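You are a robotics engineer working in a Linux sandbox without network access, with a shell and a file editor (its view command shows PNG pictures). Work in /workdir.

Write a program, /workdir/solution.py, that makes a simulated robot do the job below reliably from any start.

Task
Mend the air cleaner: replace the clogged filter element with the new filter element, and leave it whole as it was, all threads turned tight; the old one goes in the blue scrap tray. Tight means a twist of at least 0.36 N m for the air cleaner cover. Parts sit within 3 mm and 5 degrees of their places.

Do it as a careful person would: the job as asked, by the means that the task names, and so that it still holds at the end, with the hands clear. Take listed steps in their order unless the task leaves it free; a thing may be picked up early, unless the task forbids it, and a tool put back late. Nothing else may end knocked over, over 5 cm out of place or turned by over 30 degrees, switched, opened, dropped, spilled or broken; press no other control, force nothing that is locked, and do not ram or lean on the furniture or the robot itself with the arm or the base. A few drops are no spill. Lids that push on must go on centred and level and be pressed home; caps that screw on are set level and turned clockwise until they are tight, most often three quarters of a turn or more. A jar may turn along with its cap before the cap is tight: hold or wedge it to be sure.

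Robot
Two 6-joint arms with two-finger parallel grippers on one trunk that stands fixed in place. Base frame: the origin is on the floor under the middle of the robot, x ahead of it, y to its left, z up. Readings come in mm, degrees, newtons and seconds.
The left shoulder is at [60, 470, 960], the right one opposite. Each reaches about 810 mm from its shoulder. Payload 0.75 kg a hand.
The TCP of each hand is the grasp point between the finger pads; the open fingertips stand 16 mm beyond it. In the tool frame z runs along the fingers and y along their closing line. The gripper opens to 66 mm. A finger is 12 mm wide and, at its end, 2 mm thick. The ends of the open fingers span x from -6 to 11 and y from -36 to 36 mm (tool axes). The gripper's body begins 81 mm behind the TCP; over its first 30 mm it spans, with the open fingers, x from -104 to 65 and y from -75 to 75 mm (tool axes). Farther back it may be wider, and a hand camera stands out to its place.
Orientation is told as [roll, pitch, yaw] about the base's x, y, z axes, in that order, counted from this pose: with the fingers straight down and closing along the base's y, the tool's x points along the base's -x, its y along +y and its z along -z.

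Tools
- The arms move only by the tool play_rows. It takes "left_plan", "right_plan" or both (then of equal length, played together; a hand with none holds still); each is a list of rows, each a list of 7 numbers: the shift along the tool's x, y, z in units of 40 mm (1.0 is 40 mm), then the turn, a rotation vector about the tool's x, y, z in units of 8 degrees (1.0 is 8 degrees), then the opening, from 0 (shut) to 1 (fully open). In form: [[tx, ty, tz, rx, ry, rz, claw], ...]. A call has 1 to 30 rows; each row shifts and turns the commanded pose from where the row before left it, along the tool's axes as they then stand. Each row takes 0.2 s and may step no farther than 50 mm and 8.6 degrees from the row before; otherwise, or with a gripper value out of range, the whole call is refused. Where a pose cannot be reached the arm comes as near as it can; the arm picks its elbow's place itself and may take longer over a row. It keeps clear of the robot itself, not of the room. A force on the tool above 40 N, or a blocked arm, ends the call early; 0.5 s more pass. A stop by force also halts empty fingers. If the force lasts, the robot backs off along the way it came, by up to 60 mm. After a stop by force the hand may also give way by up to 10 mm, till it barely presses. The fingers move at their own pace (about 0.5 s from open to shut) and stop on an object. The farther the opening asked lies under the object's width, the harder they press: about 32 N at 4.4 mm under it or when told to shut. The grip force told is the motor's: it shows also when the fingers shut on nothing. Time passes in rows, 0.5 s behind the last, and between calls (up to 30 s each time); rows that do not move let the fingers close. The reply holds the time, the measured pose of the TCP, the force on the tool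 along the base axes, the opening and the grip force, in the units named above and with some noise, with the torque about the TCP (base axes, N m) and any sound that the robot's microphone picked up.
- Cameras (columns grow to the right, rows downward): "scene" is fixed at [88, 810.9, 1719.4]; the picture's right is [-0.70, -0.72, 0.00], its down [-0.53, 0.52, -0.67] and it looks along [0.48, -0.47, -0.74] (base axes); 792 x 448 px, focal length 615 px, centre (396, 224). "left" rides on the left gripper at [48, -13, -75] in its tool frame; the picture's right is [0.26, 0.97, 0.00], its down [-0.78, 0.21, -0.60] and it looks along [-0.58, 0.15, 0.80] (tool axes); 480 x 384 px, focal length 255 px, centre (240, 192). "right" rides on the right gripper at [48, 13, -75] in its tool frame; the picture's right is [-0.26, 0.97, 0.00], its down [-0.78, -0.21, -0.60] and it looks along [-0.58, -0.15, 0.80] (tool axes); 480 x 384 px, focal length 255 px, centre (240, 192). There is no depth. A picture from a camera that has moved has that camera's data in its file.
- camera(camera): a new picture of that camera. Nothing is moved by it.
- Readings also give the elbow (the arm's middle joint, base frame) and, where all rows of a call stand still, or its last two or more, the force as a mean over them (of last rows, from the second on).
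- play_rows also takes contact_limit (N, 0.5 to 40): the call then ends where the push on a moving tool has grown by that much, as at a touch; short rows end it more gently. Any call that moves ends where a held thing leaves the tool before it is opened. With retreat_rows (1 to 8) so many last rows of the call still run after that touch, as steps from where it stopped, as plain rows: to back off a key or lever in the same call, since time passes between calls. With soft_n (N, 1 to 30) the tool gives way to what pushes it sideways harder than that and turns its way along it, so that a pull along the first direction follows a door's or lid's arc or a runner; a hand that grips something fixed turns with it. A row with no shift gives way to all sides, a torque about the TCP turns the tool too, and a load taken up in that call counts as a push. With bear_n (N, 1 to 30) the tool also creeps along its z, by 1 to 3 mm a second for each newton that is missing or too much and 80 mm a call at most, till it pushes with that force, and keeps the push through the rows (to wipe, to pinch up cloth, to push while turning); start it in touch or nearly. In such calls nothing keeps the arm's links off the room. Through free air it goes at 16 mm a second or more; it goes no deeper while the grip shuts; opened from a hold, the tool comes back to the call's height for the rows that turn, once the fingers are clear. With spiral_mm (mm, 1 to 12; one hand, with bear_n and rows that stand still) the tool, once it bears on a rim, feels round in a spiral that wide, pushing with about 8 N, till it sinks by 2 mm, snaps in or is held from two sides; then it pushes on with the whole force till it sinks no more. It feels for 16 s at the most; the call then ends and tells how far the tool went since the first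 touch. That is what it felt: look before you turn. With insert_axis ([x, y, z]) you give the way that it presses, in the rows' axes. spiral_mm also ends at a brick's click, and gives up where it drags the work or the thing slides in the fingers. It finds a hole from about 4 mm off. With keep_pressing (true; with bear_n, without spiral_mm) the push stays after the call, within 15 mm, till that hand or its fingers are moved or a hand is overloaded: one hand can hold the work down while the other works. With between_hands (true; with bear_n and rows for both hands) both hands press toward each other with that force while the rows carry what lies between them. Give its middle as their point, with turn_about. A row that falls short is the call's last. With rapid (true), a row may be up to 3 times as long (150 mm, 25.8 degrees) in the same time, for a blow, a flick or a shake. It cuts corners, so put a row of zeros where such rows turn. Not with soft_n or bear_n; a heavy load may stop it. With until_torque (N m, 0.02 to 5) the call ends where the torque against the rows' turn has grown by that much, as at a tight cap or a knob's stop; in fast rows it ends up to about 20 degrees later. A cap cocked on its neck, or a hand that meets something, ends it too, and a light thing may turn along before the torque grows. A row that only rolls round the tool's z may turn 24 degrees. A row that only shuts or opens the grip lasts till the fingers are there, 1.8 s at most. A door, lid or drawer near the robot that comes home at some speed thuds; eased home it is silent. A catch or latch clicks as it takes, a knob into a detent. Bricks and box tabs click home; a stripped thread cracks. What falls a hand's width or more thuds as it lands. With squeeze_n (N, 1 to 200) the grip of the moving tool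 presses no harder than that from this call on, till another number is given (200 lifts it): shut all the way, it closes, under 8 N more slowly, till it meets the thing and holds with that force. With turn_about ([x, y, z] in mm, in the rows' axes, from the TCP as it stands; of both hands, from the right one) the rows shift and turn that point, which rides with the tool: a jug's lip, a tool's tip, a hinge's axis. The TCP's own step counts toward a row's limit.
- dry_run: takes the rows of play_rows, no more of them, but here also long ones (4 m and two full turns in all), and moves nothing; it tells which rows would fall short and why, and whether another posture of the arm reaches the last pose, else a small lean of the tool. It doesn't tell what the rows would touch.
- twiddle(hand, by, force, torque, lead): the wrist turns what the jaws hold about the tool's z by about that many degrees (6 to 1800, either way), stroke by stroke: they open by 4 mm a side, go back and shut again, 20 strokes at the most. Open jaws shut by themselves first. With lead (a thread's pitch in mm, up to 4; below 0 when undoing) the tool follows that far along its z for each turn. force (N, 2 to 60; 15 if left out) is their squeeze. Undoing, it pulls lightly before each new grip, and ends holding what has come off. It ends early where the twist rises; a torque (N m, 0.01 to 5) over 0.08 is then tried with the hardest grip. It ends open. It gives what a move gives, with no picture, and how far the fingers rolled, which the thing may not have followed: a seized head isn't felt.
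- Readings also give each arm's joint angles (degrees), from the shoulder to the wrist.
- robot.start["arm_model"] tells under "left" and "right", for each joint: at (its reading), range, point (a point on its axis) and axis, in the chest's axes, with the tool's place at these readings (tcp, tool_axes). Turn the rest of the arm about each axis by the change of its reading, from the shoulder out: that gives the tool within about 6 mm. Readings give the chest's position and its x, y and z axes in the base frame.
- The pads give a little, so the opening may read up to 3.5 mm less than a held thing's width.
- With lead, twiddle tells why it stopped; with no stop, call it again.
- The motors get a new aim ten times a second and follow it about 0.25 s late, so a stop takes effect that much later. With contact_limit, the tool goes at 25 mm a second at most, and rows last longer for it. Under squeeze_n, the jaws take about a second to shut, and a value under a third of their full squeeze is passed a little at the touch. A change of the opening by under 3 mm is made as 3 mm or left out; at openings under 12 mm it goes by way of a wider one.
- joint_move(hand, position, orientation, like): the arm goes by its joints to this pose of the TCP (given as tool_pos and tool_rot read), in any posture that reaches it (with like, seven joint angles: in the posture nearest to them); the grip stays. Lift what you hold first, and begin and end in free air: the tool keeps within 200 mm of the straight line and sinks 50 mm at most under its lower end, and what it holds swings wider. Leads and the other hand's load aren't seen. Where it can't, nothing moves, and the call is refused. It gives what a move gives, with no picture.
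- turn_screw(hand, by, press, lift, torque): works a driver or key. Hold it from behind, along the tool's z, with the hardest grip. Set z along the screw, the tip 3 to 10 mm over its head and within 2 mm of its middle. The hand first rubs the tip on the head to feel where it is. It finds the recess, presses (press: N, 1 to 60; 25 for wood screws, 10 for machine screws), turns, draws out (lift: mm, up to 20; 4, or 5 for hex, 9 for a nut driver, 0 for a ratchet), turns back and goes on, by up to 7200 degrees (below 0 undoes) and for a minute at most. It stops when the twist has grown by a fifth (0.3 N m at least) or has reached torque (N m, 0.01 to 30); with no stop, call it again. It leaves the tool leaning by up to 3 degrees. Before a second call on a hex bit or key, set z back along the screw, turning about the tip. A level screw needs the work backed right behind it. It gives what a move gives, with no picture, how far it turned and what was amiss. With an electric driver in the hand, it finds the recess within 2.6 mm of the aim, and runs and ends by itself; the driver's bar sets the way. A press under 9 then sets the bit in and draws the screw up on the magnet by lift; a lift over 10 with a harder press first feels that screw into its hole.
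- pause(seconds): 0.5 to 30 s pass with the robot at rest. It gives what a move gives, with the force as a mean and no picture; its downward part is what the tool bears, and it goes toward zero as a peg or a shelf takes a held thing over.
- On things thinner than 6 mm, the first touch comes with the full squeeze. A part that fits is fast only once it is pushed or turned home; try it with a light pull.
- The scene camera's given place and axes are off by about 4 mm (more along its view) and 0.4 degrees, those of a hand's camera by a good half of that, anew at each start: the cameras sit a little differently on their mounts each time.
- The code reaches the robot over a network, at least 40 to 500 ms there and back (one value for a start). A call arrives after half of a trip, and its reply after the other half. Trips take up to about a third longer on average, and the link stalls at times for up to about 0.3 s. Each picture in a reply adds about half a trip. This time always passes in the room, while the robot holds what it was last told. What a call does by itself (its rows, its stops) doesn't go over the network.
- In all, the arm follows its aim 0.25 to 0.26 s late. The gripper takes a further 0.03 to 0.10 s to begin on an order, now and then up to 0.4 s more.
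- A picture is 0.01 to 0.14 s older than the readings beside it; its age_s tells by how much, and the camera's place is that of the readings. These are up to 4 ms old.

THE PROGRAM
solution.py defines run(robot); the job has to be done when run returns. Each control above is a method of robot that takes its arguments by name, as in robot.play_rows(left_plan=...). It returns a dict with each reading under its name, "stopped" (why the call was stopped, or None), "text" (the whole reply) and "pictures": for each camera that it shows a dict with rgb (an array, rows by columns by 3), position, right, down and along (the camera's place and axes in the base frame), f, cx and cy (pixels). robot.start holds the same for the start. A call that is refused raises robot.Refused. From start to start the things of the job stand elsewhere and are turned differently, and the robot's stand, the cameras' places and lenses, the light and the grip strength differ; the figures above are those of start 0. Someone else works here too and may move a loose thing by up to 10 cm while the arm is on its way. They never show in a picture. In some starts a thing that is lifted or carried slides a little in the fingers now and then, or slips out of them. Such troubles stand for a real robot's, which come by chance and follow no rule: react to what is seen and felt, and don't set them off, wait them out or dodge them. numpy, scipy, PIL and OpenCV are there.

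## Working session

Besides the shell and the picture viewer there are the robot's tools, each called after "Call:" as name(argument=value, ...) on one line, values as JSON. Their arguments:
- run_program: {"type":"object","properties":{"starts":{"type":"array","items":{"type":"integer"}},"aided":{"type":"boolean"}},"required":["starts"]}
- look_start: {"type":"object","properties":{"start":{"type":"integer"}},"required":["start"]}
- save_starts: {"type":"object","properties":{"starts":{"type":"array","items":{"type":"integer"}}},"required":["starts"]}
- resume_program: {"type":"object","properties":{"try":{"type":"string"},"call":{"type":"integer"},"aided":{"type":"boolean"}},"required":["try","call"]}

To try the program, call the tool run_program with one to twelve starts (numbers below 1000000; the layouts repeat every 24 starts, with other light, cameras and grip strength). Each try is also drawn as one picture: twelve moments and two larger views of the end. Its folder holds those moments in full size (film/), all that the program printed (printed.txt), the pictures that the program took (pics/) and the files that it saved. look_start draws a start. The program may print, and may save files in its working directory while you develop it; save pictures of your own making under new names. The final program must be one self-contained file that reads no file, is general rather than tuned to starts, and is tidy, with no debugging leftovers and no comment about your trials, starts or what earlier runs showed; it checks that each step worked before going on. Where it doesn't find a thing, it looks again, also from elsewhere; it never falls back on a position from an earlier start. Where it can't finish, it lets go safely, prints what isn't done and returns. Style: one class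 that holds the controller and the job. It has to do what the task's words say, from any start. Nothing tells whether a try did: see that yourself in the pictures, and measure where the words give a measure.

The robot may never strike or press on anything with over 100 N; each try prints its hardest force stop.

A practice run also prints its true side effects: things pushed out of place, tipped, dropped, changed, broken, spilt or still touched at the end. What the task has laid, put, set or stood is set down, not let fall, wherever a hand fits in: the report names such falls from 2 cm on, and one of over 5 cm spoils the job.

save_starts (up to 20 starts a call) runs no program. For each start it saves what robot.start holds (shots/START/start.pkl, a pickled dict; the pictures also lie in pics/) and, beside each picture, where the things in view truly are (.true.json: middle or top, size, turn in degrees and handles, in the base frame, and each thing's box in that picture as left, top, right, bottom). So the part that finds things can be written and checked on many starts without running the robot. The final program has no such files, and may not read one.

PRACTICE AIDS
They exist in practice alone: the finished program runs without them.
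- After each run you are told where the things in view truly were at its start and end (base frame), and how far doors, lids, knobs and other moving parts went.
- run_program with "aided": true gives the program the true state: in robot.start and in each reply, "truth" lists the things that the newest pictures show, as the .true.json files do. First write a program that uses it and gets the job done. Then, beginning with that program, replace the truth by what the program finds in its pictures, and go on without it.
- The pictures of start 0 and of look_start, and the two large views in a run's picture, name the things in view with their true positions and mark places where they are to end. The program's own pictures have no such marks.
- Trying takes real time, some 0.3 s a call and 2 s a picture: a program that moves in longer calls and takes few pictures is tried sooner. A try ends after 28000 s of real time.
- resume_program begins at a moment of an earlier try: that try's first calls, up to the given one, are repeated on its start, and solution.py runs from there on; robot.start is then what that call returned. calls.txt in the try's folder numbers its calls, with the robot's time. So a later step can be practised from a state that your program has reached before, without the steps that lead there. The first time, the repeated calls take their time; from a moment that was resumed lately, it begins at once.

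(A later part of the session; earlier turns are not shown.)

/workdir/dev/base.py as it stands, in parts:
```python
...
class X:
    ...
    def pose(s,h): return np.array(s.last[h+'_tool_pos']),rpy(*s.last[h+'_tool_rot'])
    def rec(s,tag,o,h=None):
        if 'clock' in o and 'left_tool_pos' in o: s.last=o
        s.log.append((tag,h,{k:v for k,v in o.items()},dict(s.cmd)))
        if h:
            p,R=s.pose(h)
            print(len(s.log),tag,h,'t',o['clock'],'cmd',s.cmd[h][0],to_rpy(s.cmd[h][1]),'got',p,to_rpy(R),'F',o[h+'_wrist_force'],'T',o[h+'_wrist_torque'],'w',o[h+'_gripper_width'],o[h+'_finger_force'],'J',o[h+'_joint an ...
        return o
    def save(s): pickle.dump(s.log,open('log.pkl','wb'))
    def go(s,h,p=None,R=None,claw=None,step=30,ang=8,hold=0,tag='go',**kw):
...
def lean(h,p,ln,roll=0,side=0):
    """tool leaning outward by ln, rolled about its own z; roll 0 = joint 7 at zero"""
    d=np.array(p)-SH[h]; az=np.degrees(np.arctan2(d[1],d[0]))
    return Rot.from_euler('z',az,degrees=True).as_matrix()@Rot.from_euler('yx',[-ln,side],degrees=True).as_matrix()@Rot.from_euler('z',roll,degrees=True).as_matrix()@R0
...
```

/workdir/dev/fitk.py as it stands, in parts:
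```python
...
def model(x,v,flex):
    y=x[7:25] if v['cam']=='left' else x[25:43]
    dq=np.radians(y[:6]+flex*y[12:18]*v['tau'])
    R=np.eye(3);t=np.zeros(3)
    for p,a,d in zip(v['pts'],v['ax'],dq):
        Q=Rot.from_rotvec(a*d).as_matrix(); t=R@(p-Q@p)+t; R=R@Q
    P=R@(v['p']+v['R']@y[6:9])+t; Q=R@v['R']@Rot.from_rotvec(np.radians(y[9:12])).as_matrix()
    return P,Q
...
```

```bash
cd /workdir; cat > dev/z.py <<'E'
import pickle,numpy as np,cv2
V,X=pickle.load(open('runs/004_start1/sfm2.pkl','rb'))
D={v['i']:v for v in V}
def crop(v,c,r):
    q=(np.array(c)-v['P'])@v['Q']; u=q[:2]/q[2]*v['f']+[240,192]; k=r/q[2]*v['f']
    s=260/k
    M=np.array([[-s,0,260+s*(u[0]-.5)],[0,-s,260+s*(u[1]-.5)]])
    return cv2.warpAffine(v['rgb'][:,:,::-1],M,(520,520),flags=cv2.INTER_CUBIC)
C=[370,40,895];E=[288,-180,771]
ims=[crop(D[i],C,80) for i in(42,44,95,97,93,14)]+[crop(D[i],E,65) for i in(69,73,77)]
cv2.imwrite('dev/a.jpg',np.vstack([np.hstack(ims[i:i+3]) for i in(0,3,6)]),[1,92])
E
python3 dev/z.py
cat > dev/kin.py <<'E'
import numpy as np
from scipy.spatial.transform import Rotation as Rot
np.set_printoptions(precision=2, suppress=True, linewidth=200)
R0=np.diag([-1.,1,-1])
def rpy(r,p,y): return Rot.from_euler('xyz',[r,p,y],degrees=True).as_matrix()@R0
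def fk(m,q):
    R=np.eye(3); t=np.zeros(3); pts=[];ax=[]
    for k,v in zip((0,1,3,4,5,6),q):
        a=np.array(m['axis'][k]); p=np.array(m['point'][k])+[0,0,960]
        a=a/np.linalg.norm(a); pts.append(R@p+t); ax.append(R@a)
        Q=Rot.from_rotvec(a*np.radians(v-m['at'][k])).as_matrix()
        t=R@(p-Q@p)+t; R=R@Q
    p=R@(np.array(m['tcp'])+[0,0,960])+t; pts=np.array(pts);ax=np.array(ax)
    return p,R@Rot.from_matrix(np.array(m['tool_axes']).T).as_matrix(),np.vstack([np.cross(ax,p-pts).T,ax.T])
def ik(m,p,R,q):
    q=np.array(q,float)
    for i in range(8):
        a,A,J=fk(m,q); q+=np.degrees(np.linalg.solve(J,np.r_[p-a,Rot.from_matrix(R@A.T).as_rotvec()]))
    return q
E
cat > dev/fr.py <<'E'
import pickle,sys
sys.path.insert(0,'dev')
from kin import *
import matplotlib; matplotlib.use('Agg'); import matplotlib.pyplot as plt
E
python3 dev/fr.py; cat > dev/fr.py <<'E'
import pickle,sys
sys.path.insert(0,'dev')
from kin import *
L=pickle.load(open('runs/004_start1/log.pkl','rb'));AM=pickle.load(open('shots/1/start.pkl','rb'))['arm_model']
for H in('left','right'):
  D=[];pq=None
  for tag,h,o,cmd in L:
    if h!=H: continue
    q=ik(AM[h],np.array(o[h+'_tool_pos']),rpy(*o[h+'_tool_rot']),np.delete(o[h+'_joint angles'],2)); qc=ik(AM[h],*cmd[h],q)
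    J=fk(AM[h],q)[2]; tau=J[:3].T@o[h+'_wrist_force']/1000+J[3:].T@o[h+'_wrist_torque']
    if pq is not None and H=='left': print('dq',np.round(q-pq,1),'off',qc-q,'tau',tau)
    pq=q; D.append([qc-q,tau,q])
  D=np.array(D)
  for j in range(6):
    A=np.c_[D[:,1,j],np.ones(len(D))];c=np.linalg.lstsq(A,D[:,0,j],rcond=None)[0];print(H,j,c,(A@c-D[:,0,j]).std(),D[:,0,j].min().round(2),D[:,0,j].max().round(2))
E
python3 dev/fr.py
```

```text
dq [ 0.  -0.   6.3  0.  -5.2 -0.3] off [ 0.03 -1.54  0.66  0.2  -0.51  0.05] tau [ 0.1  -1.52 -4.55  0.   -4.03  0.03]
dq [ 0.  -0.6  5.9  0.  -5.4  0. ] off [ 0.03 -1.66  0.87  0.2  -0.51  0.03] tau [-0.17 -1.03 -4.24 -0.1  -3.68  0.03]
dq [ -0.   -0.3   0.5   0.1  -0.4 -36.9] off [ 0.05 -1.4   0.38  0.12 -0.14 -0.06] tau [ 0.2  -1.16 -4.47  0.09 -3.83  0.02]
dq [ -0.   -0.2   0.4   0.   -0.2 -42.8] off [ 0.06 -1.2   0.06  0.1   0.   -0.25] tau [ 0.05 -0.66 -3.24  0.01 -2.88  0.04]
dq [ 0.   0.  -0.5  0.   0.7 42.3] off [ 0.05 -1.19  0.53  0.11 -0.64  0.43] tau [ 0.08  1.27  1.07 -0.01  0.34  0.01]
dq [-0.  -0.1  0.7  0.  -1.  57.1] off [ 0.06 -1.05 -0.2   0.11  0.37  0.35] tau [ 0.02 -1.68 -4.43 -0.01 -3.45 -0.03]
dq [ 0.   0.  -0.5  0.1  0.8 39.9] off [ 0.05 -1.07  0.32 -0.01 -0.42  0.44] tau [-0.24  2.26  2.23 -0.16  0.88 -0.02]
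dq [-0.  -0.1  0.   0.1  0.  39.9] off [ 0.05 -1.01  0.32 -0.1  -0.5   0.53] tau [ 0.09  1.65  0.41 -0.06 -0.55 -0.01]
dq [ 0.  -0.1  0.  -0.2 -0.  43.6] off [ 0.03 -0.99  0.35  0.12 -0.52 -0.08] tau [ 0.68  0.95  0.6   0.32  0.04 -0.03]
dq [ -0.   -0.2  -5.4   0.    4.9 -42.9] off [ 0.04 -0.05 -0.44  0.11 -0.04 -0.16] tau [-0.06  1.46  3.11  0.07  2.43  0.03]
dq [  0.    0.3  -1.3  -0.1   0.8 -46.8] off [ 0.01 -0.29  0.85  0.18 -0.8  -0.38] tau [0.04 2.54 4.14 0.06 2.94 0.01]
dq [  0.    0.1   0.1  -0.1   0.  -53. ] off [-0.02 -0.35  0.75  0.2  -0.81 -0.4 ] tau [ 0.35  1.9   3.73  0.2   2.86 -0.01]
dq [-0.   0.3  6.4  0.  -5.9 -0.3] off [-0.02 -1.44  0.44  0.2  -0.3  -0.12] tau [-0.4  -1.02 -4.19 -0.21 -3.63  0.02]
dq [ 0.  -0.3 -5.4 -0.   4.9 -0. ] off [-0.03 -0.35 -0.32  0.2   0.17 -0.11] tau [-0.43  1.99  3.25 -0.21  2.26  0.  ]
dq [ 0.   0.9 -6.4 -0.   5.1 -0. ] off [-0.04  0.17 -0.31  0.2   0.04 -0.11] tau [-0.11  1.8   3.38 -0.11  2.78  0.01]
dq [-0.   0.1  5.9  0.  -4.8  0. ] off [-0.04 -1.36  0.21  0.2  -0.15 -0.12] tau [ 0.41 -1.52 -4.67  0.07 -4.13  0.01]
dq [  0.1 -13.8  23.4   0.   -9.8   0.2] off [-0.06 -1.06 -0.24  0.19  0.21 -0.29] tau [ 0.04 -0.45 -3.46 -0.05 -2.63  0.03]
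dq [  0.2 -10.2  18.7   0.1  -8.8   0.1] off [-0.09 -0.77 -0.02  0.1  -0.11 -0.37] tau [ 0.03 -0.4  -3.53 -0.1  -2.27 -0.03]
dq [ -0.8  -5.1  17.5  -0.2 -22.5  -0.3] off [-0.07 -0.47 -0.01  0.33 -0.32 -0.03] tau [ 0.16  0.15 -2.58  0.08 -1.61  0.03]
dq [  0.   -3.8  15.3   0.2 -26.5  -0. ] off [-0.12 -0.7   0.28  0.11 -0.38  0.  ] tau [ 0.1   0.43 -2.53 -0.05 -1.37 -0.05]
dq [ -0.   -2.5  15.6  -2.2 -28.4   2.3] off [ 0.2  -0.6   0.25  2.06 -0.15 -2.03] tau [ 0.22  1.   -1.67 -0.05 -0.59 -0.05]
dq [ -5.3   5.4 -24.8   2.9  58.6  -2.5] off [-0.22  0.73 -0.69 -0.57  0.36  0.22] tau [-0.13  0.81  2.93  0.02  1.42  0.06]
dq [ -6.3   7.2 -10.5  -0.4   3.5 -29.8] off [-0.02  0.56 -0.7  -0.21  0.26  0.08] tau [-0.05  0.95  3.15 -0.06  1.62 -0.01]
dq [ -2.5   5.6  -4.4   0.   -0.9 -10.1] off [-0.09  0.45 -0.77 -0.26  0.13  0.15] tau [ 0.42  0.56  2.59  0.08  1.73 -0.05]
dq [-17.6  -2.5   2.    0.2   1.6  59.6] off [ 0.09 -1.25 -0.27 -0.38  0.26  0.55] tau [ 0.09  1.18 -0.94 -0.05 -1.02 -0.04]
dq [ -0.    5.2   3.8   0.1 -10.9   0. ] off [ 0.12  0.21  0.48 -0.49 -0.01  0.5 ] tau [ 0.12 -1.67 -1.37 -0.08 -0.13 -0.08]
dq [  3.1 -14.8  29.6   1.1 -33.6  -0.9] off [ 0.5  -0.9   0.52 -1.52 -0.13  1.42] tau [-0.15  0.43 -2.69 -0.09 -1.31 -0.07]
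dq [-13.8  -6.8  -0.8  -0.4  28.1 -19.3] off [ 0.22 -0.75 -0.64 -1.2   0.29  0.78] tau [-0.09  1.43  0.91  0.03 -0.27  0.04]
dq [ -0.  -12.7 -15.6  -0.3  28.3   0.2] off [ 0.26 -0.64 -0.82 -0.92  0.36  0.53] tau [-0.04  1.54  1.51  0.07 -0.18  0.02]
dq [  4.5 -10.7  -9.2  -0.3  19.7  16.5] off [ 0.49 -0.33 -1.15 -0.57  0.6   0.33] tau [-0.19  0.95  1.16 -0.11 -0.12 -0.04]
left 0 [-0.12  0.06] 0.1486629142955858 -0.22 0.5
left 1 [ 0.21 -0.77] 0.5738643198102472 -1.66 0.73
left 2 [-0.05  0.02] 0.5139719500964782 -1.15 0.87
left 3 [ 0.21 -0.03] 0.582007247290965 -1.52 2.06
left 4 [-0.01 -0.14] 0.37587369553805494 -0.81 0.6
left 5 [-1.55  0.05] 0.5418502676937886 -2.03 1.42
right 0 [-0.11 -0.04] 0.21577071722623906 -0.37 0.51
right 1 [-0.39 -0.22] 0.6983233141066196 -2.16 0.85
right 2 [-0.06  0.64] 0.7084277611896391 -1.05 1.9
right 3 [-0.93 -0.19] 0.6536129124364164 -2.4 1.05
right 4 [-0.06 -0.56] 0.666795796467447 -1.68 0.42
right 5 [0.46 0.13] 0.6366746296533737 -1.01 2.38Traceback (most recent call last):
  File "/workdir/dev/fr.py", line 4, in <module>
    import matplotlib; matplotlib.use('Agg'); import matplotlib.pyplot as plt
    ^^^^^^^^^^^^^^^^^
ModuleNotFoundError: No module named 'matplotlib'
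```

View /workdir/dev/a.jpg

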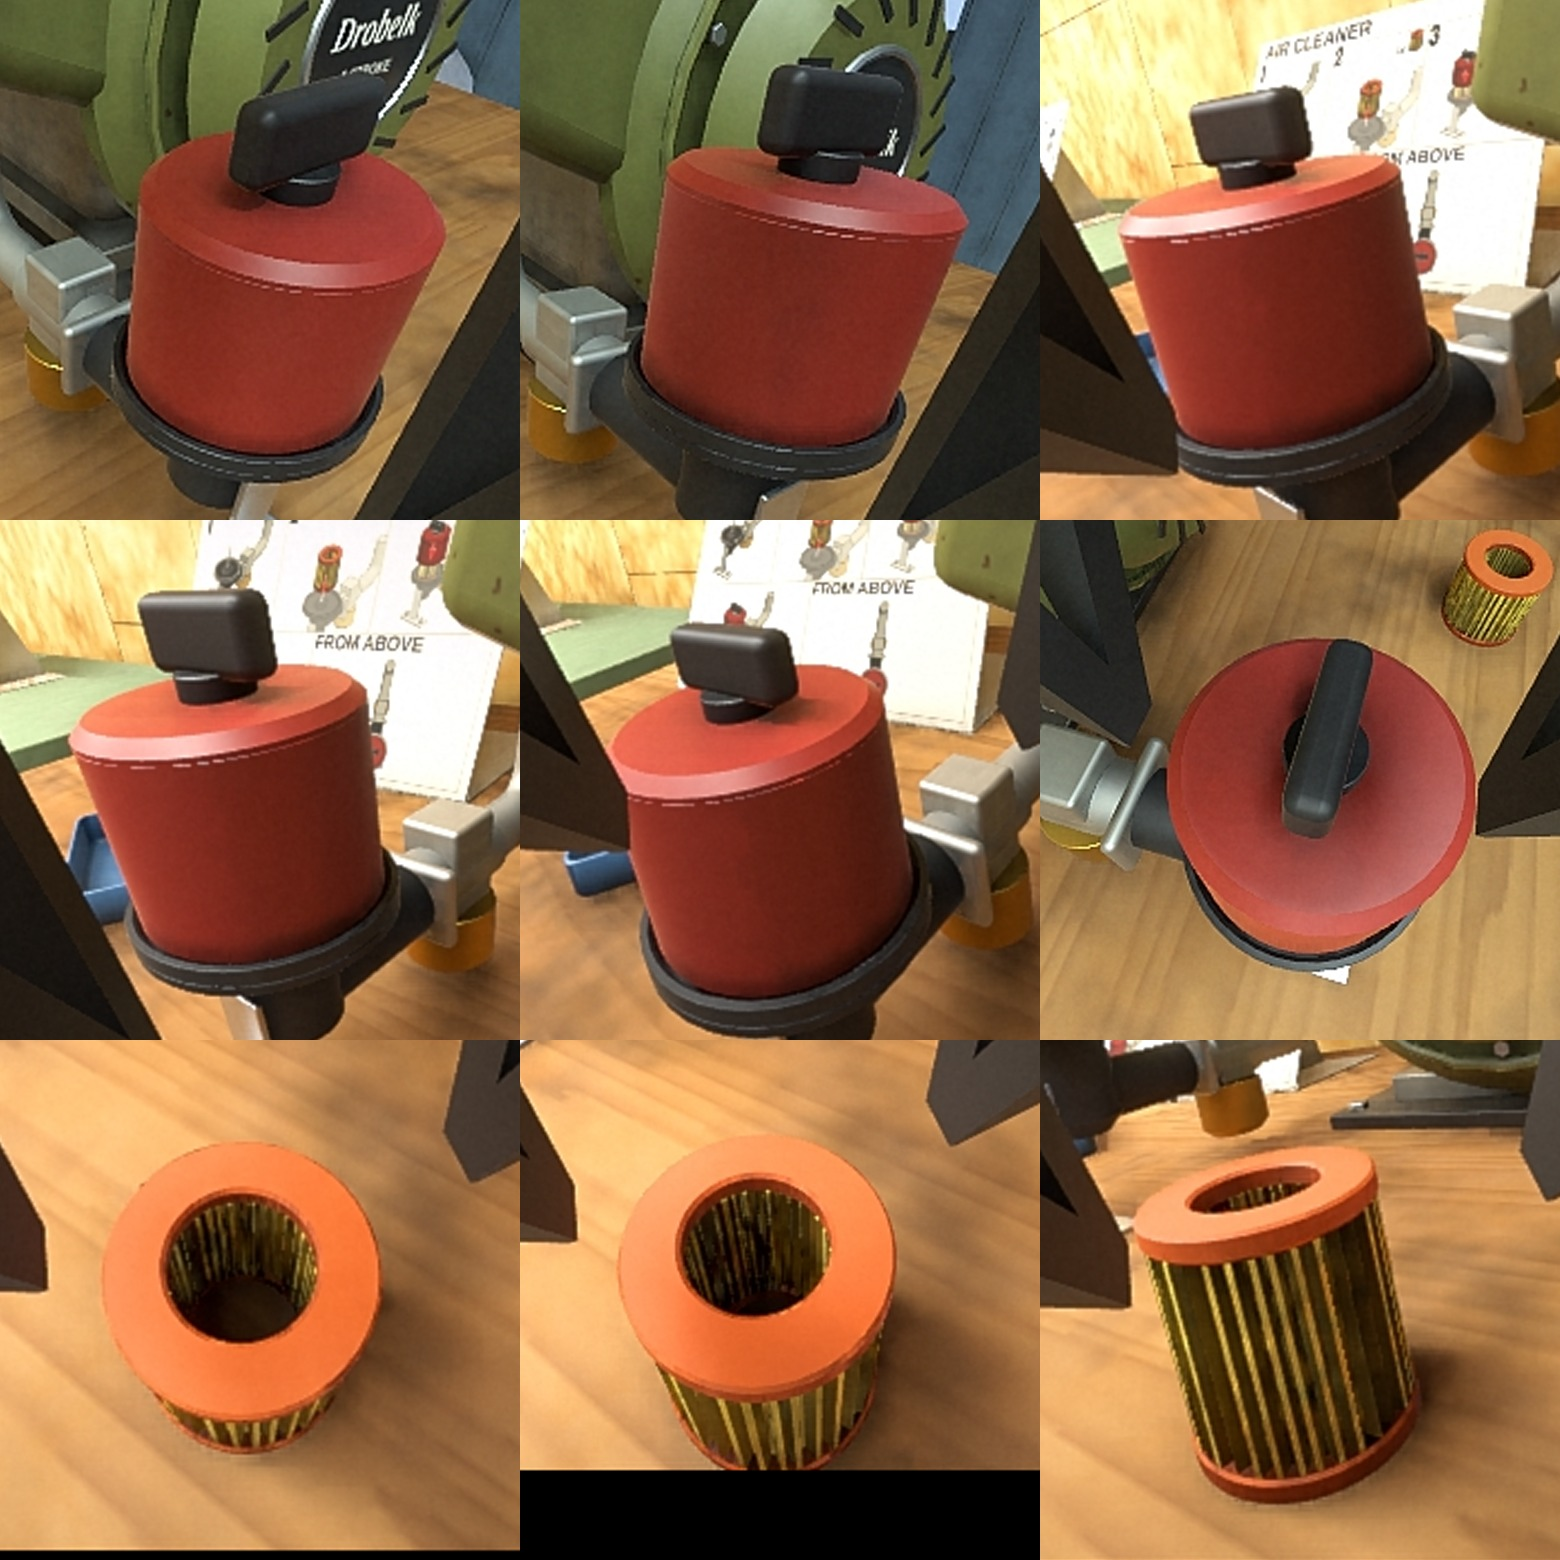

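```bash
cd /workdir; cat dev/base.py > solution.py; cat >> solution.py <<'E'
def run(robot):
    x=X(robot)
    x.go('right',[280,-400,1100],rpy(0,0,0))
    h='left'; p=np.array([370,40,1000.]); R=lean(h,p,0)
    A=R@R0
    def show(tag):
        q,Q=x.pose(h); o=x.last
        out.append(f"{tag:8s} t {o['clock']:5.1f} cmd {(x.cmd[h][0]-p)@A} got {(q-p)@A} rot {np.degrees(Rot.from_matrix(Q@R.T).as_rotvec())@A} F {np.array(o[h+'_wrist_force'])@A} T {np.array(o[h+'_wrist_torque'])@A} {o['stopped']}")
    out=[]
    def st(tag,d,**k):
        x.go(h,x.cmd[h][0]+A@np.array(d,float),**k); show(tag)
    x.go(h,p,R); show('go')
    for i in range(3): x.rec('pause',robot.pause(seconds=1),h); show('pause')
    for i in range(3): st('zero',[0,0,0])
    st('down20',[0,0,-20])
    for i in range(2): x.rec('pause',robot.pause(seconds=1),h); show('pause')
    for i in range(3): st('zero',[0,0,0])
    st('hold8',[0,0,0],hold=8)
    for i in range(8): st('z+2',[0,0,2])
    for i in range(10): st('z-2',[0,0,-2])
    st('zero',[0,0,0])
    for i in range(5): st('r+1',[1,0,0])
    for i in range(6): st('r-1',[-1,0,0])
    for i in range(5): st('l+1',[0,1,0])
    for i in range(6): st('l-1',[0,-1,0])
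    st('up20',[0,0,20],step=2)
    st('dn20',[0,0,-20],step=2)
    st('up20',[0,0,20],contact_limit=30)
    st('dn20',[0,0,-20],contact_limit=30)
    st('up20',[0,0,20],hold=10)
    st('dn20',[0,0,-20],hold=10)
    st('up20',[0,0,20],contact_limit=3)
    st('zero',[0,0,0])
    st('dn20',[0,0,-20],contact_limit=3)
    st('zero',[0,0,0])
    open('out.txt','w').write('\n'.join(out))
    x.save()
E
```

```text
(no output)
```

Call:
run_program(starts=[1])

```text
start 1: the program ran to its end; ended at 74 s after 66 calls; force stops 0; side effects: none; picture: runs/005_start1/film.png
truly, at the start (base frame, mm): new filter element middle [288.0, -180.0, 771.0], turned -71.0 degrees; air cleaner cover middle [370.0, 40.0, 900.0], turned -90.0 degrees; intake scrap top [454.0, 310.0, 744.0], turned -120.0 degrees; blue scrap tray middle [454.0, 310.0, 755.0], turned -120.0 degrees
truly, at the end (base frame, mm): new filter element middle [288.0, -180.0, 771.0], turned -71.0 degrees; air cleaner cover middle [370.0, 40.0, 900.0], turned -90.0 degrees; intake scrap top [454.0, 310.0, 744.0], turned -120.0 degrees; blue scrap tray middle [454.0, 310.0, 755.0], turned -120.0 degrees
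8 965.8] [  0.2   1.2 -54.1] F [10.5, -13.1, 1.5] T [0.08, 0.03, 0.01] w 66.1 0.1 J [54.2, 38.7, 0.0, 49.6, -0.2, 92.9, 0.0] stop None []
57 go left t 58.3 cmd [368.6   40.23 996.  ] [  0.     0.   -54.21] got [369.7  41.6 989. ] [  0.2   0.8 -54.1] F [-4.4, 7.0, -4.8] T [-0.15, -0.18, -0.01] w 66.1 0.0 J [54.2, 38.4, 0.0, 45.7, -0.2, 96.8, 0.0] stop None []
58 go left t 61.0 cmd [368.6   40.23 976.  ] [  0.     0.   -54.21] got [370.6  40.1 968.4] [  0.2   0.9 -54.1] F [8.1, -11.4, 2.7] T [0.17, 0.11, -0.03] w 66.1 0.0 J [54.2, 38.6, 0.0, 49.3, -0.2, 93.0, 0.1] stop None []
59 go left t 62.4 cmd [368.6   40.23 996.  ] [  0.     0.   -54.21] got [369.1  41.9 986.7] [  0.2   1.1 -54.1] F [-4.0, 4.7, -5.4] T [-0.1, -0.11, 0.0] w 66.1 0.0 J [54.3, 38.4, 0.0, 46.1, -0.2, 96.5, 0.1] stop None []
60 go left t 63.8 cmd [368.6   40.23 976.  ] [  0.     0.   -54.21] got [370.1  40.2 968.7] [  0.2   0.9 -54.1] F [10.5, -13.0, 3.0] T [0.2, 0.13, 0.03] w 66.1 0.1 J [54.3, 38.6, 0.0, 49.4, -0.2, 93.1, 0.1] stop None []
61 go left t 66.7 cmd [368.6   40.23 996.  ] [  0.     0.   -54.21] got [368.9  41.8 989.6] [  0.2   0.9 -54.1] F [-3.7, 5.1, -4.4] T [-0.13, -0.13, -0.01] w 66.1 0.0 J [54.3, 38.3, 0.0, 45.7, -0.2, 96.9, 0.1] stop None []
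62 go left t 69.5 cmd [368.6   40.23 976.  ] [  0.     0.   -54.21] got [369.1  41.5 965.4] [  0.2   1.2 -54.1] F [10.5, -14.8, 2.0] T [0.16, 0.1, 0.0] w 66.1 0.0 J [54.3, 38.4, 0.0, 50.3, -0.2, 92.6, 0.1] stop None []
63 go left t 70.6 cmd [368.6   40.23 996.  ] [  0.     0.   -54.21] got [369.1  41.3 961.9] [  0.2   1.2 -54.1] F [7.8, -10.7, 3.0] T [0.21, 0.04, 0.0] w 66.1 0.1 J [54.3, 38.4, 0.0, 51.0, -0.2, 91.9, 0.1] stop stopped in row 1 (left hand): the force on the tool changed by as much as was asked; the commanded pose now lies on the row's line, as far along as the tool got []
64 go left t 71.4 cmd [368.6   40.23 996.  ] [  0.     0.   -54.21] got [369.3  41.2 959.8] [  0.2   1.2 -54.1] F [9.5, -12.6, 2.0] T [0.19, 0.05, 0.01] w 66.1 0.2 J [54.3, 38.4, 0.0, 51.3, -0.2, 91.5, 0.1] stop None []
65 go left t 72.8 cmd [368.6   40.23 976.  ] [  0.     0.   -54.21] got [369.6  40.8 941.6] [  0.1   1.  -54.1] F [8.7, -11.1, 1.8] T [0.15, 0.04, 0.01] w 66.1 0.1 J [54.3, 38.5, 0.0, 54.7, -0.1, 87.9, 0.1] stop None []
66 go left t 73.7 cmd [368.6   40.23 976.  ] [  0.     0.   -54.21] got [369.5  40.9 941.3] [  0.1   1.  -54.1] F [7.8, -10.3, 1.3] T [0.22, 0.05, -0.05] w 66.1 0.1 J [54.3, 38.4, 0.0, 54.8, -0.1, 87.8, 0.1] stop None []
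```

```bash
cd /workdir; cat $(ls -d runs/* | tail -1)/out.txt
```

```text
go       t   4.8 cmd [0. 0. 0.] got [-2.18  1.94  1.  ] rot [0.2  0.3  0.41] F [-14.37  -0.61  -4.4 ] T [-0.06 -0.12 -0.03] None
pause    t   6.5 cmd [0. 0. 0.] got [-1.24  1.88  1.4 ] rot [0.2  0.3  0.41] F [-15.24  -0.11  -4.6 ] T [-0.06 -0.17  0.02] None
pause    t   8.1 cmd [0. 0. 0.] got [-1.07  1.76  1.5 ] rot [0.2  0.2  0.41] F [-14.04   0.02  -4.3 ] T [-0.04 -0.17  0.02] None
pause    t   9.7 cmd [0. 0. 0.] got [-0.99  1.7   1.5 ] rot [0.2  0.2  0.41] F [-12.36  -0.21  -3.7 ] T [-0.05 -0.14 -0.02] None
zero     t  10.5 cmd [0. 0. 0.] got [-0.91  1.64  1.5 ] rot [0.2  0.2  0.41] F [-11.71   0.68  -1.8 ] T [-0.05 -0.12  0.02] None
zero     t  11.3 cmd [0. 0. 0.] got [-0.91  1.64  1.5 ] rot [0.2  0.2  0.41] F [-10.6  -0.   -3.6] T [-0.07 -0.12  0.03] None
zero     t  12.2 cmd [0. 0. 0.] got [-0.77  1.67  1.5 ] rot [0.2  0.2  0.41] F [-11.19   0.55  -3.2 ] T [-0.07 -0.12  0.04] None
down20   t  13.0 cmd [  0.   0. -20.] got [  0.29   1.77 -23.8 ] rot [0.2  0.9  0.31] F [13.53 -0.38  3.6 ] T [-0.05  0.19  0.02] None
pause    t  14.6 cmd [  0.   0. -20.] got [  0.18   1.96 -24.3 ] rot [0.2  0.9  0.31] F [12.06  0.31  3.7 ] T [-0.07  0.17  0.05] None
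pause    t  16.2 cmd [  0.   0. -20.] got [  0.04   1.94 -24.3 ] rot [0.2  0.9  0.31] F [12.06 -1.05  2.6 ] T [-0.05  0.16  0.02] None
zero     t  17.1 cmd [  0.   0. -20.] got [  0.04   1.94 -24.3 ] rot [0.2  0.9  0.31] F [10.33  0.81  2.6 ] T [-0.07  0.19 -0.03] None
zero     t  17.9 cmd [  0.   0. -20.] got [ -0.04   2.   -24.3 ] rot [0.2  0.9  0.31] F [9.41 0.74 2.4 ] T [-0.04  0.18  0.  ] None
zero     t  18.7 cmd [  0.   0. -20.] got [ -0.1    1.92 -24.3 ] rot [0.2  0.9  0.31] F [8.51 0.52 1.8 ] T [-0.06  0.16  0.  ] None
hold8    t  21.1 cmd [  0.   0. -20.] got [ -0.18   1.98 -24.2 ] rot [0.2  0.9  0.31] F [ 7.54 -0.14  1.2 ] T [-0.08  0.14  0.05] None
z+2      t  22.0 cmd [  0.   0. -18.] got [ -0.18   1.98 -24.2 ] rot [0.2  0.9  0.31] F [ 1.49  0.53 -1.3 ] T [-0.02 -0.15  0.02] None
z+2      t  22.8 cmd [  0.   0. -16.] got [ -1.55   1.61 -23.9 ] rot [0.2  1.2  0.31] F [-8.19 -0.75 -5.2 ] T [-0.04 -0.22  0.03] None
z+2      t  23.6 cmd [  0.   0. -14.] got [ -0.43   1.79 -17.5 ] rot [0.2  0.7  0.31] F [-11.02   0.79  -4.7 ] T [-0.03 -0.19 -0.03] None
z+2      t  24.4 cmd [  0.   0. -12.] got [ -0.77   1.67 -15.9 ] rot [0.2  0.7  0.21] F [-6.84 -0.25 -4.1 ] T [ 0.01 -0.21 -0.04] None
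z+2      t  25.2 cmd [  0.   0. -10.] got [ -0.49   1.71 -11.9 ] rot [0.2  0.6  0.21] F [-12.31  -0.49  -4.7 ] T [-0.04 -0.19 -0.01] None
z+2      t  26.1 cmd [ 0.  0. -8.] got [-0.53  1.49 -9.9 ] rot [0.2  0.5  0.21] F [-13.32  -0.01  -4.5 ] T [-0.03 -0.21 -0.05] None
z+2      t  26.9 cmd [ 0.  0. -6.] got [-0.49  1.71 -7.4 ] rot [0.2  0.4  0.21] F [-13.59  -0.56  -4.5 ] T [-0.03 -0.2   0.01] None
z+2      t  27.7 cmd [ 0.  0. -4.] got [-0.82  1.08 -5.7 ] rot [0.2  0.5  0.21] F [-13.63   0.58  -4.9 ] T [-0.04 -0.21 -0.03] None
z-2      t  28.6 cmd [ 0.  0. -6.] got [-0.68  1.11 -5.7 ] rot [0.2  0.5  0.21] F [-9.73  0.36 -1.6 ] T [ 0.01  0.04 -0.01] None
z-2      t  29.4 cmd [ 0.  0. -8.] got [-0.1   1.06 -9.3 ] rot [0.2  0.4  0.21] F [9.08 0.97 4.  ] T [-0.05  0.19 -0.01] None
z-2      t  30.2 cmd [  0.   0. -10.] got [ -0.18   1.12 -13.8 ] rot [0.2  0.6  0.21] F [ 9.99 -0.17  3.7 ] T [-0.04  0.19 -0.02] None
z-2      t  31.2 cmd [  0.   0. -12.] got [  0.52   1.23 -14.  ] rot [0.2  0.4  0.21] F [9.01 0.53 4.4 ] T [-0.06  0.17  0.  ] None
z-2      t  32.0 cmd [  0.   0. -14.] got [  0.48   1.01 -16.6 ] rot [0.2  0.5  0.21] F [10.85 -0.18  3.7 ] T [-0.04  0.19  0.03] None
z-2      t  32.9 cmd [  0.   0. -16.] got [  0.24   1.18 -19.5 ] rot [0.2  0.7  0.21] F [11.42  0.28  3.5 ] T [-0.04  0.17  0.05] None
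z-2      t  33.7 cmd [  0.   0. -18.] got [  0.84   1.   -19.9 ] rot [0.2  0.5  0.21] F [9.88 1.39 3.4 ] T [-0.02  0.2  -0.02] None
z-2      t  34.5 cmd [  0.   0. -20.] got [  1.34   1.01 -20.9 ] rot [0.2  0.4  0.21] F [10.21  0.65  3.  ] T [-0.03  0.2  -0.01] None
z-2      t  35.5 cmd [  0.   0. -22.] got [  1.04   1.1  -25.4 ] rot [0.2  0.6  0.21] F [ 4.02 -0.06  0.9 ] T [-0.02 -0.01  0.  ] None
z-2      t  36.4 cmd [  0.   0. -24.] got [  1.62   1.05 -25.6 ] rot [0.2  0.4  0.21] F [ 8.91 -0.63  3.  ] T [-0.01  0.18  0.  ] None
zero     t  37.2 cmd [  0.   0. -24.] got [  1.62   1.05 -25.7 ] rot [0.2  0.4  0.21] F [ 7.4  -0.16  2.2 ] T [-0.03  0.18 -0.01] None
r+1      t  38.1 cmd [  1.   0. -24.] got [  1.48   1.03 -25.9 ] rot [0.2  0.4  0.21] F [7.7  0.25 3.6 ] T [-0.05  0.19  0.  ] None
r+1      t  38.9 cmd [  2.   0. -24.] got [  1.26   1.06 -25.2 ] rot [0.2  0.5  0.21] F [-14.34   0.11  -4.6 ] T [-0.03 -0.19  0.  ] None
r+1      t  39.8 cmd [  3.   0. -24.] got [  1.92   0.96 -23.5 ] rot [0.2  0.3  0.21] F [-15.89   0.36  -3.5 ] T [-0.   -0.21 -0.04] None
r+1      t  40.6 cmd [  4.   0. -24.] got [  2.58   0.85 -23.6 ] rot [0.2  0.2  0.21] F [-15.93   0.14  -5.6 ] T [-0.01 -0.19  0.  ] None
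r+1      t  41.4 cmd [  5.   0. -24.] got [  4.46   1.22 -23.5 ] rot [0.2  0.3  0.21] F [-15.61   0.41  -4.2 ] T [-0.02 -0.16 -0.02] None
r-1      t  42.2 cmd [  4.   0. -24.] got [  4.54   1.17 -23.4 ] rot [0.2  0.3  0.21] F [3.31 0.82 1.9 ] T [0.   0.17 0.01] None
r-1      t  43.1 cmd [  3.   0. -24.] got [  4.17   0.82 -25.6 ] rot [0.2  0.5  0.21] F [10.24  0.01  2.9 ] T [-0.03  0.2  -0.01] None
r-1      t  43.9 cmd [  2.   0. -24.] got [  3.97   0.71 -27.1 ] rot [0.2  0.6  0.11] F [12.6   0.04  3.2 ] T [-0.03  0.21  0.  ] None
r-1      t  44.8 cmd [  1.   0. -24.] got [  2.03   0.76 -32.8 ] rot [0.2  1.2  0.11] F [17.12 -0.02  2.9 ] T [-0.02  0.23 -0.01] None
r-1      t  45.6 cmd [  0.   0. -24.] got [  1.39   0.73 -34.3 ] rot [0.2  1.4  0.11] F [19.98  0.02  3.2 ] T [-0.03  0.16  0.01] None
r-1      t  46.5 cmd [ -1.  -0. -24.] got [  1.03   0.74 -35.1 ] rot [0.2  1.5  0.11] F [20.27 -0.44  3.3 ] T [-0.02  0.19 -0.02] None
l+1      t  47.3 cmd [ -1.   1. -24.] got [  0.53   0.73 -35.1 ] rot [0.3  1.5  0.11] F [15.28  0.33  1.3 ] T [-0.05  0.14 -0.01] None
l+1      t  48.1 cmd [ -1.   2. -24.] got [  0.45   0.79 -35.  ] rot [0.3  1.5  0.11] F [18.32 -0.75  2.  ] T [-0.02  0.15  0.04] None
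l+1      t  49.0 cmd [ -1.   3. -24.] got [  0.22   0.82 -35.1 ] rot [0.3  1.4  0.01] F [19.4   0.07  3.3 ] T [0.   0.17 0.02] None
l+1      t  49.9 cmd [ -1.   4. -24.] got [ -0.06   3.   -34.2 ] rot [0.2  1.2  0.01] F [19.19 -0.4   3.4 ] T [0.03 0.09 0.03] None
l+1      t  50.7 cmd [ -1.   5. -24.] got [ -0.25   3.76 -34.4 ] rot [0.2  1.2  0.01] F [ 5.53  0.32 -2.2 ] T [ 0.02 -0.1   0.02] None
l-1      t  51.5 cmd [ -1.   4. -24.] got [ -0.25   3.76 -34.9 ] rot [0.2  1.2  0.01] F [19.25  0.54  3.2 ] T [0.05 0.19 0.01] None
l-1      t  52.4 cmd [ -1.   3. -24.] got [ -0.25   3.76 -34.8 ] rot [0.2  1.2  0.01] F [14.68  0.02  1.2 ] T [ 0.01  0.03 -0.03] None
l-1      t  53.2 cmd [ -1.   2. -24.] got [ -0.25   3.76 -34.6 ] rot [0.2  1.2  0.01] F [10.85  0.68  0.4 ] T [ 0.09 -0.01  0.  ] None
l-1      t  54.0 cmd [ -1.   1. -24.] got [ -0.31   3.67 -34.5 ] rot [0.2  1.2  0.11] F [8.16 0.89 0.  ] T [ 0.02 -0.1   0.01] None
l-1      t  54.9 cmd [ -1.  -0. -24.] got [ -0.16   2.34 -34.2 ] rot [0.2  1.2  0.01] F [18.39  0.55  1.9 ] T [ 0.04  0.13 -0.02] None
l-1      t  55.7 cmd [ -1.  -1. -24.] got [ -0.36   0.87 -34.2 ] rot [0.2  1.2  0.11] F [16.77  0.86  1.5 ] T [0.02 0.08 0.01] None
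up20     t  58.3 cmd [-1. -1. -4.] got [ -1.47   0.69 -11.  ] rot [0.2  0.8  0.11] F [-8.25  0.52 -4.8 ] T [ 0.06 -0.23 -0.01] None
dn20     t  61.0 cmd [ -1.  -1. -24.] got [  0.27   0.55 -31.6 ] rot [0.2  0.9  0.11] F [13.98 -0.1   2.7 ] T [ 0.01  0.2  -0.03] None
up20     t  62.4 cmd [-1. -1. -4.] got [ -2.07   0.38 -13.3 ] rot [0.2  1.1  0.11] F [-6.15 -0.5  -5.4 ] T [ 0.03 -0.15  0.  ] None
dn20     t  63.8 cmd [ -1.  -1. -24.] got [ -0.1   0.2 -31.3] rot [0.2  0.9  0.11] F [16.69  0.91  3.  ] T [0.01 0.24 0.03] None
up20     t  66.7 cmd [-1. -1. -4.] got [ -2.1    0.16 -10.4 ] rot [0.2  0.9  0.11] F [-6.3  -0.02 -4.4 ] T [ 0.03 -0.18 -0.01] None
dn20     t  69.5 cmd [ -1.  -1. -24.] got [ -1.74   0.15 -34.6 ] rot [0.2  1.2  0.11] F [18.15 -0.14  2.  ] T [0.01 0.19 0.  ] None
up20     t  70.6 cmd [-1. -1. -4.] got [ -1.58   0.03 -38.1 ] rot [0.2  1.2  0.11] F [13.24  0.07  3.  ] T [0.09 0.19 0.  ] stopped in row 1 (left hand): the force on the tool changed by as much as was asked; the commanded pose now lies on the row's line, as far along as the tool got
zero     t  71.4 cmd [-1. -1. -4.] got [ -1.38   0.13 -40.2 ] rot [0.2  1.2  0.11] F [15.78  0.34  2.  ] T [0.07 0.18 0.01] None
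dn20     t  72.8 cmd [ -1.  -1. -24.] got [ -0.88   0.14 -58.4 ] rot [0.1  1.   0.11] F [14.09  0.57  1.8 ] T [0.06 0.15 0.01] None
zero     t  73.7 cmd [ -1.  -1. -24.] got [ -1.02   0.12 -58.7 ] rot [0.1  1.   0.11] F [12.92  0.3   1.3 ] T [ 0.09  0.21 -0.05] None
```

```bash
cd /workdir; cat > dev/vis0.py <<'E'
import numpy as np, cv2
from scipy.spatial.transform import Rotation as Rot
from scipy.ndimage import map_coordinates
np.set_printoptions(precision=2, suppress=True, linewidth=200)
def rings(*rz):
    a=np.linspace(0,2*np.pi,96,endpoint=False)
    return np.concatenate([np.c_[r*np.cos(a),r*np.sin(a),np.full(96,z)] for r,z in rz])
def rbox(hx,hy,z0,z1,r):
    k=np.arange(120)+.5; z=1-k/60; s=np.c_[np.sqrt(1-z*z)*np.cos(2.4*k),np.sqrt(1-z*z)*np.sin(2.4*k),z]
    return np.concatenate([s*r+[x*(hx-r),y*(hy-r),z] for x in(-1,1) for y in(-1,1) for z in(z0+r,z1-r)])
def proj(f,q): return q[:,:2]/np.maximum(q[:,2:],5)*f+[239.5,191.5]
def outline(parts,c,A,f,mask,step=3):
    mask=mask.copy(); out=[]
    for k,(pts,sign) in enumerate(parts):
        uv=proj(f,pts@A.T+c)
        loop=cv2.convexHull(uv.astype(np.float32),returnPoints=False)[:,0]; loop=np.r_[loop,loop[0]]
        d=np.diff(uv[loop],axis=0); l=np.linalg.norm(d,axis=1); s=np.r_[0,np.cumsum(l)]
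        t=np.arange(0,s[-1],step); i=np.searchsorted(s,t,'right')-1; w=((t-s[i])/l[i])
        P=pts[loop[i]]*(1-w[:,None])+pts[loop[i+1]]*w[:,None]
        n=np.c_[d[i,1],-d[i,0]]/l[i,None]; u=proj(f,P@A.T+c)
        ok=(u>3).all(1)&(u<[476,380]).all(1)&(sign!=0)
        ok[ok]=mask[u[ok,1].round().astype(int),u[ok,0].round().astype(int)]==0
        out.append(np.c_[P,n*sign,np.full(len(P),k),loop[i],loop[i+1],w][ok])
        poly=uv[loop].round().astype(np.int32)
        cv2.fillConvexPoly(mask,poly,1); cv2.polylines(mask,[poly],True,1,5)
    return np.concatenate(out)
def edges(rgb,u,n,reach):
    s=np.arange(-reach-3,reach+3.01,.5)
    g=(u[:,None]+s[:,None]*n[:,None]).astype(np.float32)
    c=cv2.remap(rgb,g[...,0],g[...,1],cv2.INTER_LINEAR,borderMode=cv2.BORDER_REPLICATE)
    a=np.log((c[...,0]+12)/(c[...,1]+12))
    drop=(a[:,4:-8]+a[:,2:-10]-a[:,8:-4]-a[:,10:-2])/2
    i=(drop*np.exp(-.5*(s[6:-6]/reach)**2)).argmax(1); N=np.arange(len(u)); st=drop[N,i]; i=i+6
    k=np.exp(a[N,i+5]); lin=c[...,0]-k[:,None]*c[...,1]
    gr=lin[:,:-2]-lin[:,2:]
    j=i[:,None]-1+np.arange(-4,5); G=np.maximum(gr[N[:,None],j],0); G=np.maximum(G-.5*G.max(1,keepdims=True),0)+1e-9
    return (G*s[j+1]).sum(1)/G.sum(1),st
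E
cat > dev/dims.py <<'E'
import pickle,sys
sys.path.insert(0,'dev')
from vis0 import *
from scipy.optimize import least_squares
V,X=pickle.load(open('runs/004_start1/sfm2.pkl','rb'))
V=[v for v in V if v['nobs']>80 and v['i']!=48]
for c in('left','right'):
    mx=np.percentile(np.array([w['rgb'] for w in V if w['cam']==c]).max(3),90,axis=0)
    m=cv2.dilate((mx<110).astype(np.uint8),np.ones((7,7)))
    for v in V:
        if v['cam']==c: v['m']=m; v['F']=cv2.GaussianBlur(v['rgb'].astype(np.float32),(0,0),.6)
def cover(d): return [(rbox(d[0],d[1],d[2],d[3],d[4])[:,[1,0,2]],-1),(rings((d[5],66),(d[5],d[6])),-1),(rings((d[7],66),(d[8],d[9]),(d[8],d[10])),1),(rings((d[11],d[12]),(d[11],d[13])),-1)]
def elem(d): return [(rings((d[0],62),(d[0],d[1])),1),(rings((d[2],58),(d[2],4)),-1),(rings((d[0],d[3]),(d[0],d[4])),1)]
def hole(d): return [(rings((d[0],d[1])),-1)]
def run(model,c0,d0,name):
    x=np.r_[c0,d0].astype(float)
    for reach in(12,8,5,3,2,2):
        O=[]
        for v in V:
            A=v['Q'].T; c=A@(x[:3]-v['P'])
            if c[2]<60 or c[2]>330: continue
            o=outline(model(x[3:]),c,A,v['f'],v['m'])
            if len(o)<20: continue
            u=proj(v['f'],o[:,:3]@A.T+c); e,st=edges(v['F'],u,o[:,3:5],reach); ok=st>.1
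            O.append((v,o[ok],(u+e[:,None]*o[:,3:5])[ok]))
        def f(y):
            M=model(y[3:]); off=np.cumsum([0]+[len(p) for p,s in M]); Pn=np.concatenate([p for p,s in M]); r=[]
            for v,o,t in O:
                k=off[o[:,5].astype(int)]; P=Pn[k+o[:,6].astype(int)]*(1-o[:,8:])+Pn[k+o[:,7].astype(int)]*o[:,8:]
                r.append(((proj(v['f'],(P+y[:3]-v['P'])@v['Q'])-t)*o[:,3:5]).sum(1))
            return np.concatenate(r+[(y[3:]-d0)*(reach/2)**2/4])
        x=least_squares(f,x,loss='cauchy',f_scale=reach/4).x
        print(name,reach,x,np.median(np.abs(f(x))))
    ims=[]
    for v,o,t in O[::max(1,len(O)//6)][:6]:
        u=proj(v['f'],(o[:,:3]+x[:3]-v['P'])@v['Q']); c=(u.max(0)+u.min(0))/2; s=380/np.ptp(u,axis=0).max()
        im=cv2.warpAffine(v['rgb'][:,:,::-1],np.array([[s,0,200-s*c[0]],[0,s,200-s*c[1]]]),(400,400),flags=cv2.INTER_CUBIC)
        for p in u: cv2.circle(im,tuple(((p-c)*s+200).round().astype(int)),1,(0,255,0),-1)
        for p in t: cv2.circle(im,tuple(((p-c)*s+200).round().astype(int)),0,(255,255,255),-1)
        ims.append(im)
    return ims
a=run(cover,[370,40,858],[22,5.5,71,88,3,10,72,37.5,41,62.5,6,47,4,-6],'cover')
b=run(elem,[288,-180,742],[29,58,28,4,0],'elem')
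ims=a+b
while len(ims)<12: ims.append(ims[0]*0)
cv2.imwrite('dev/a.jpg',np.vstack([np.hstack(ims[i:i+4]) for i in(0,4,8)]),[1,92])
E
time python3 dev/dims.py
```

```text
cover 12 [364.24  42.11 855.86  21.98   5.57  73.02  91.72   5.26  10.16  72.09  35.62  40.86  61.51   3.57  45.49   3.76  -3.94] 0.6614823120712352
cover 8 [364.    42.08 855.88  22.84   5.81  71.27  91.15   4.28  10.61  72.58  35.99  40.97  61.96   3.16  45.88   4.07  -3.73] 0.3263279975811806
cover 5 [363.99  42.06 855.8   22.83   5.85  71.2   91.04   4.09  10.58  73.89  36.1   40.96  62.03   3.17  45.87   4.31  -3.76] 0.2988298053613005
cover 3 [363.99  42.05 855.79  22.81   5.85  71.25  91.     4.05  10.61  74.04  36.1   40.95  62.04   3.1   45.88   4.3   -3.85] 0.27418329208917247
cover 2 [363.99  42.05 855.75  22.8    5.86  71.21  91.04   4.05  10.62  74.07  36.17  40.94  62.1    3.1   45.89   4.14  -4.01] 0.25276255447417073
cover 2 [363.99  42.05 855.75  22.8    5.87  71.19  91.05   4.06  10.63  74.09  36.19  40.94  62.11   3.11  45.89   4.14  -4.06] 0.25079670374946084
elem 12 [ 284.62 -177.72  739.61   29.05   58.     25.88    4.      3.01] 0.675272486746838
elem 8 [ 284.61 -177.6   739.56   29.26   57.82   26.02    3.96    2.92] 0.42166812972770995
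elem 5 [ 284.57 -177.64  739.9    29.2    57.5    26.17    4.57    2.57] 0.3920508016038845
elem 3 [ 284.58 -177.63  739.96   29.19   57.43   26.21    7.72    2.47] 0.35816457188774053
elem 2 [ 284.57 -177.63  740.03   29.17   57.4    26.26    7.96    2.39] 0.3531822302719048
elem 2 [ 284.56 -177.64  740.06   29.16   57.38   26.28   14.7     2.37] 0.3444209519768202
real	0m2.741s
user	0m4.437s
sys	0m0.088s
```

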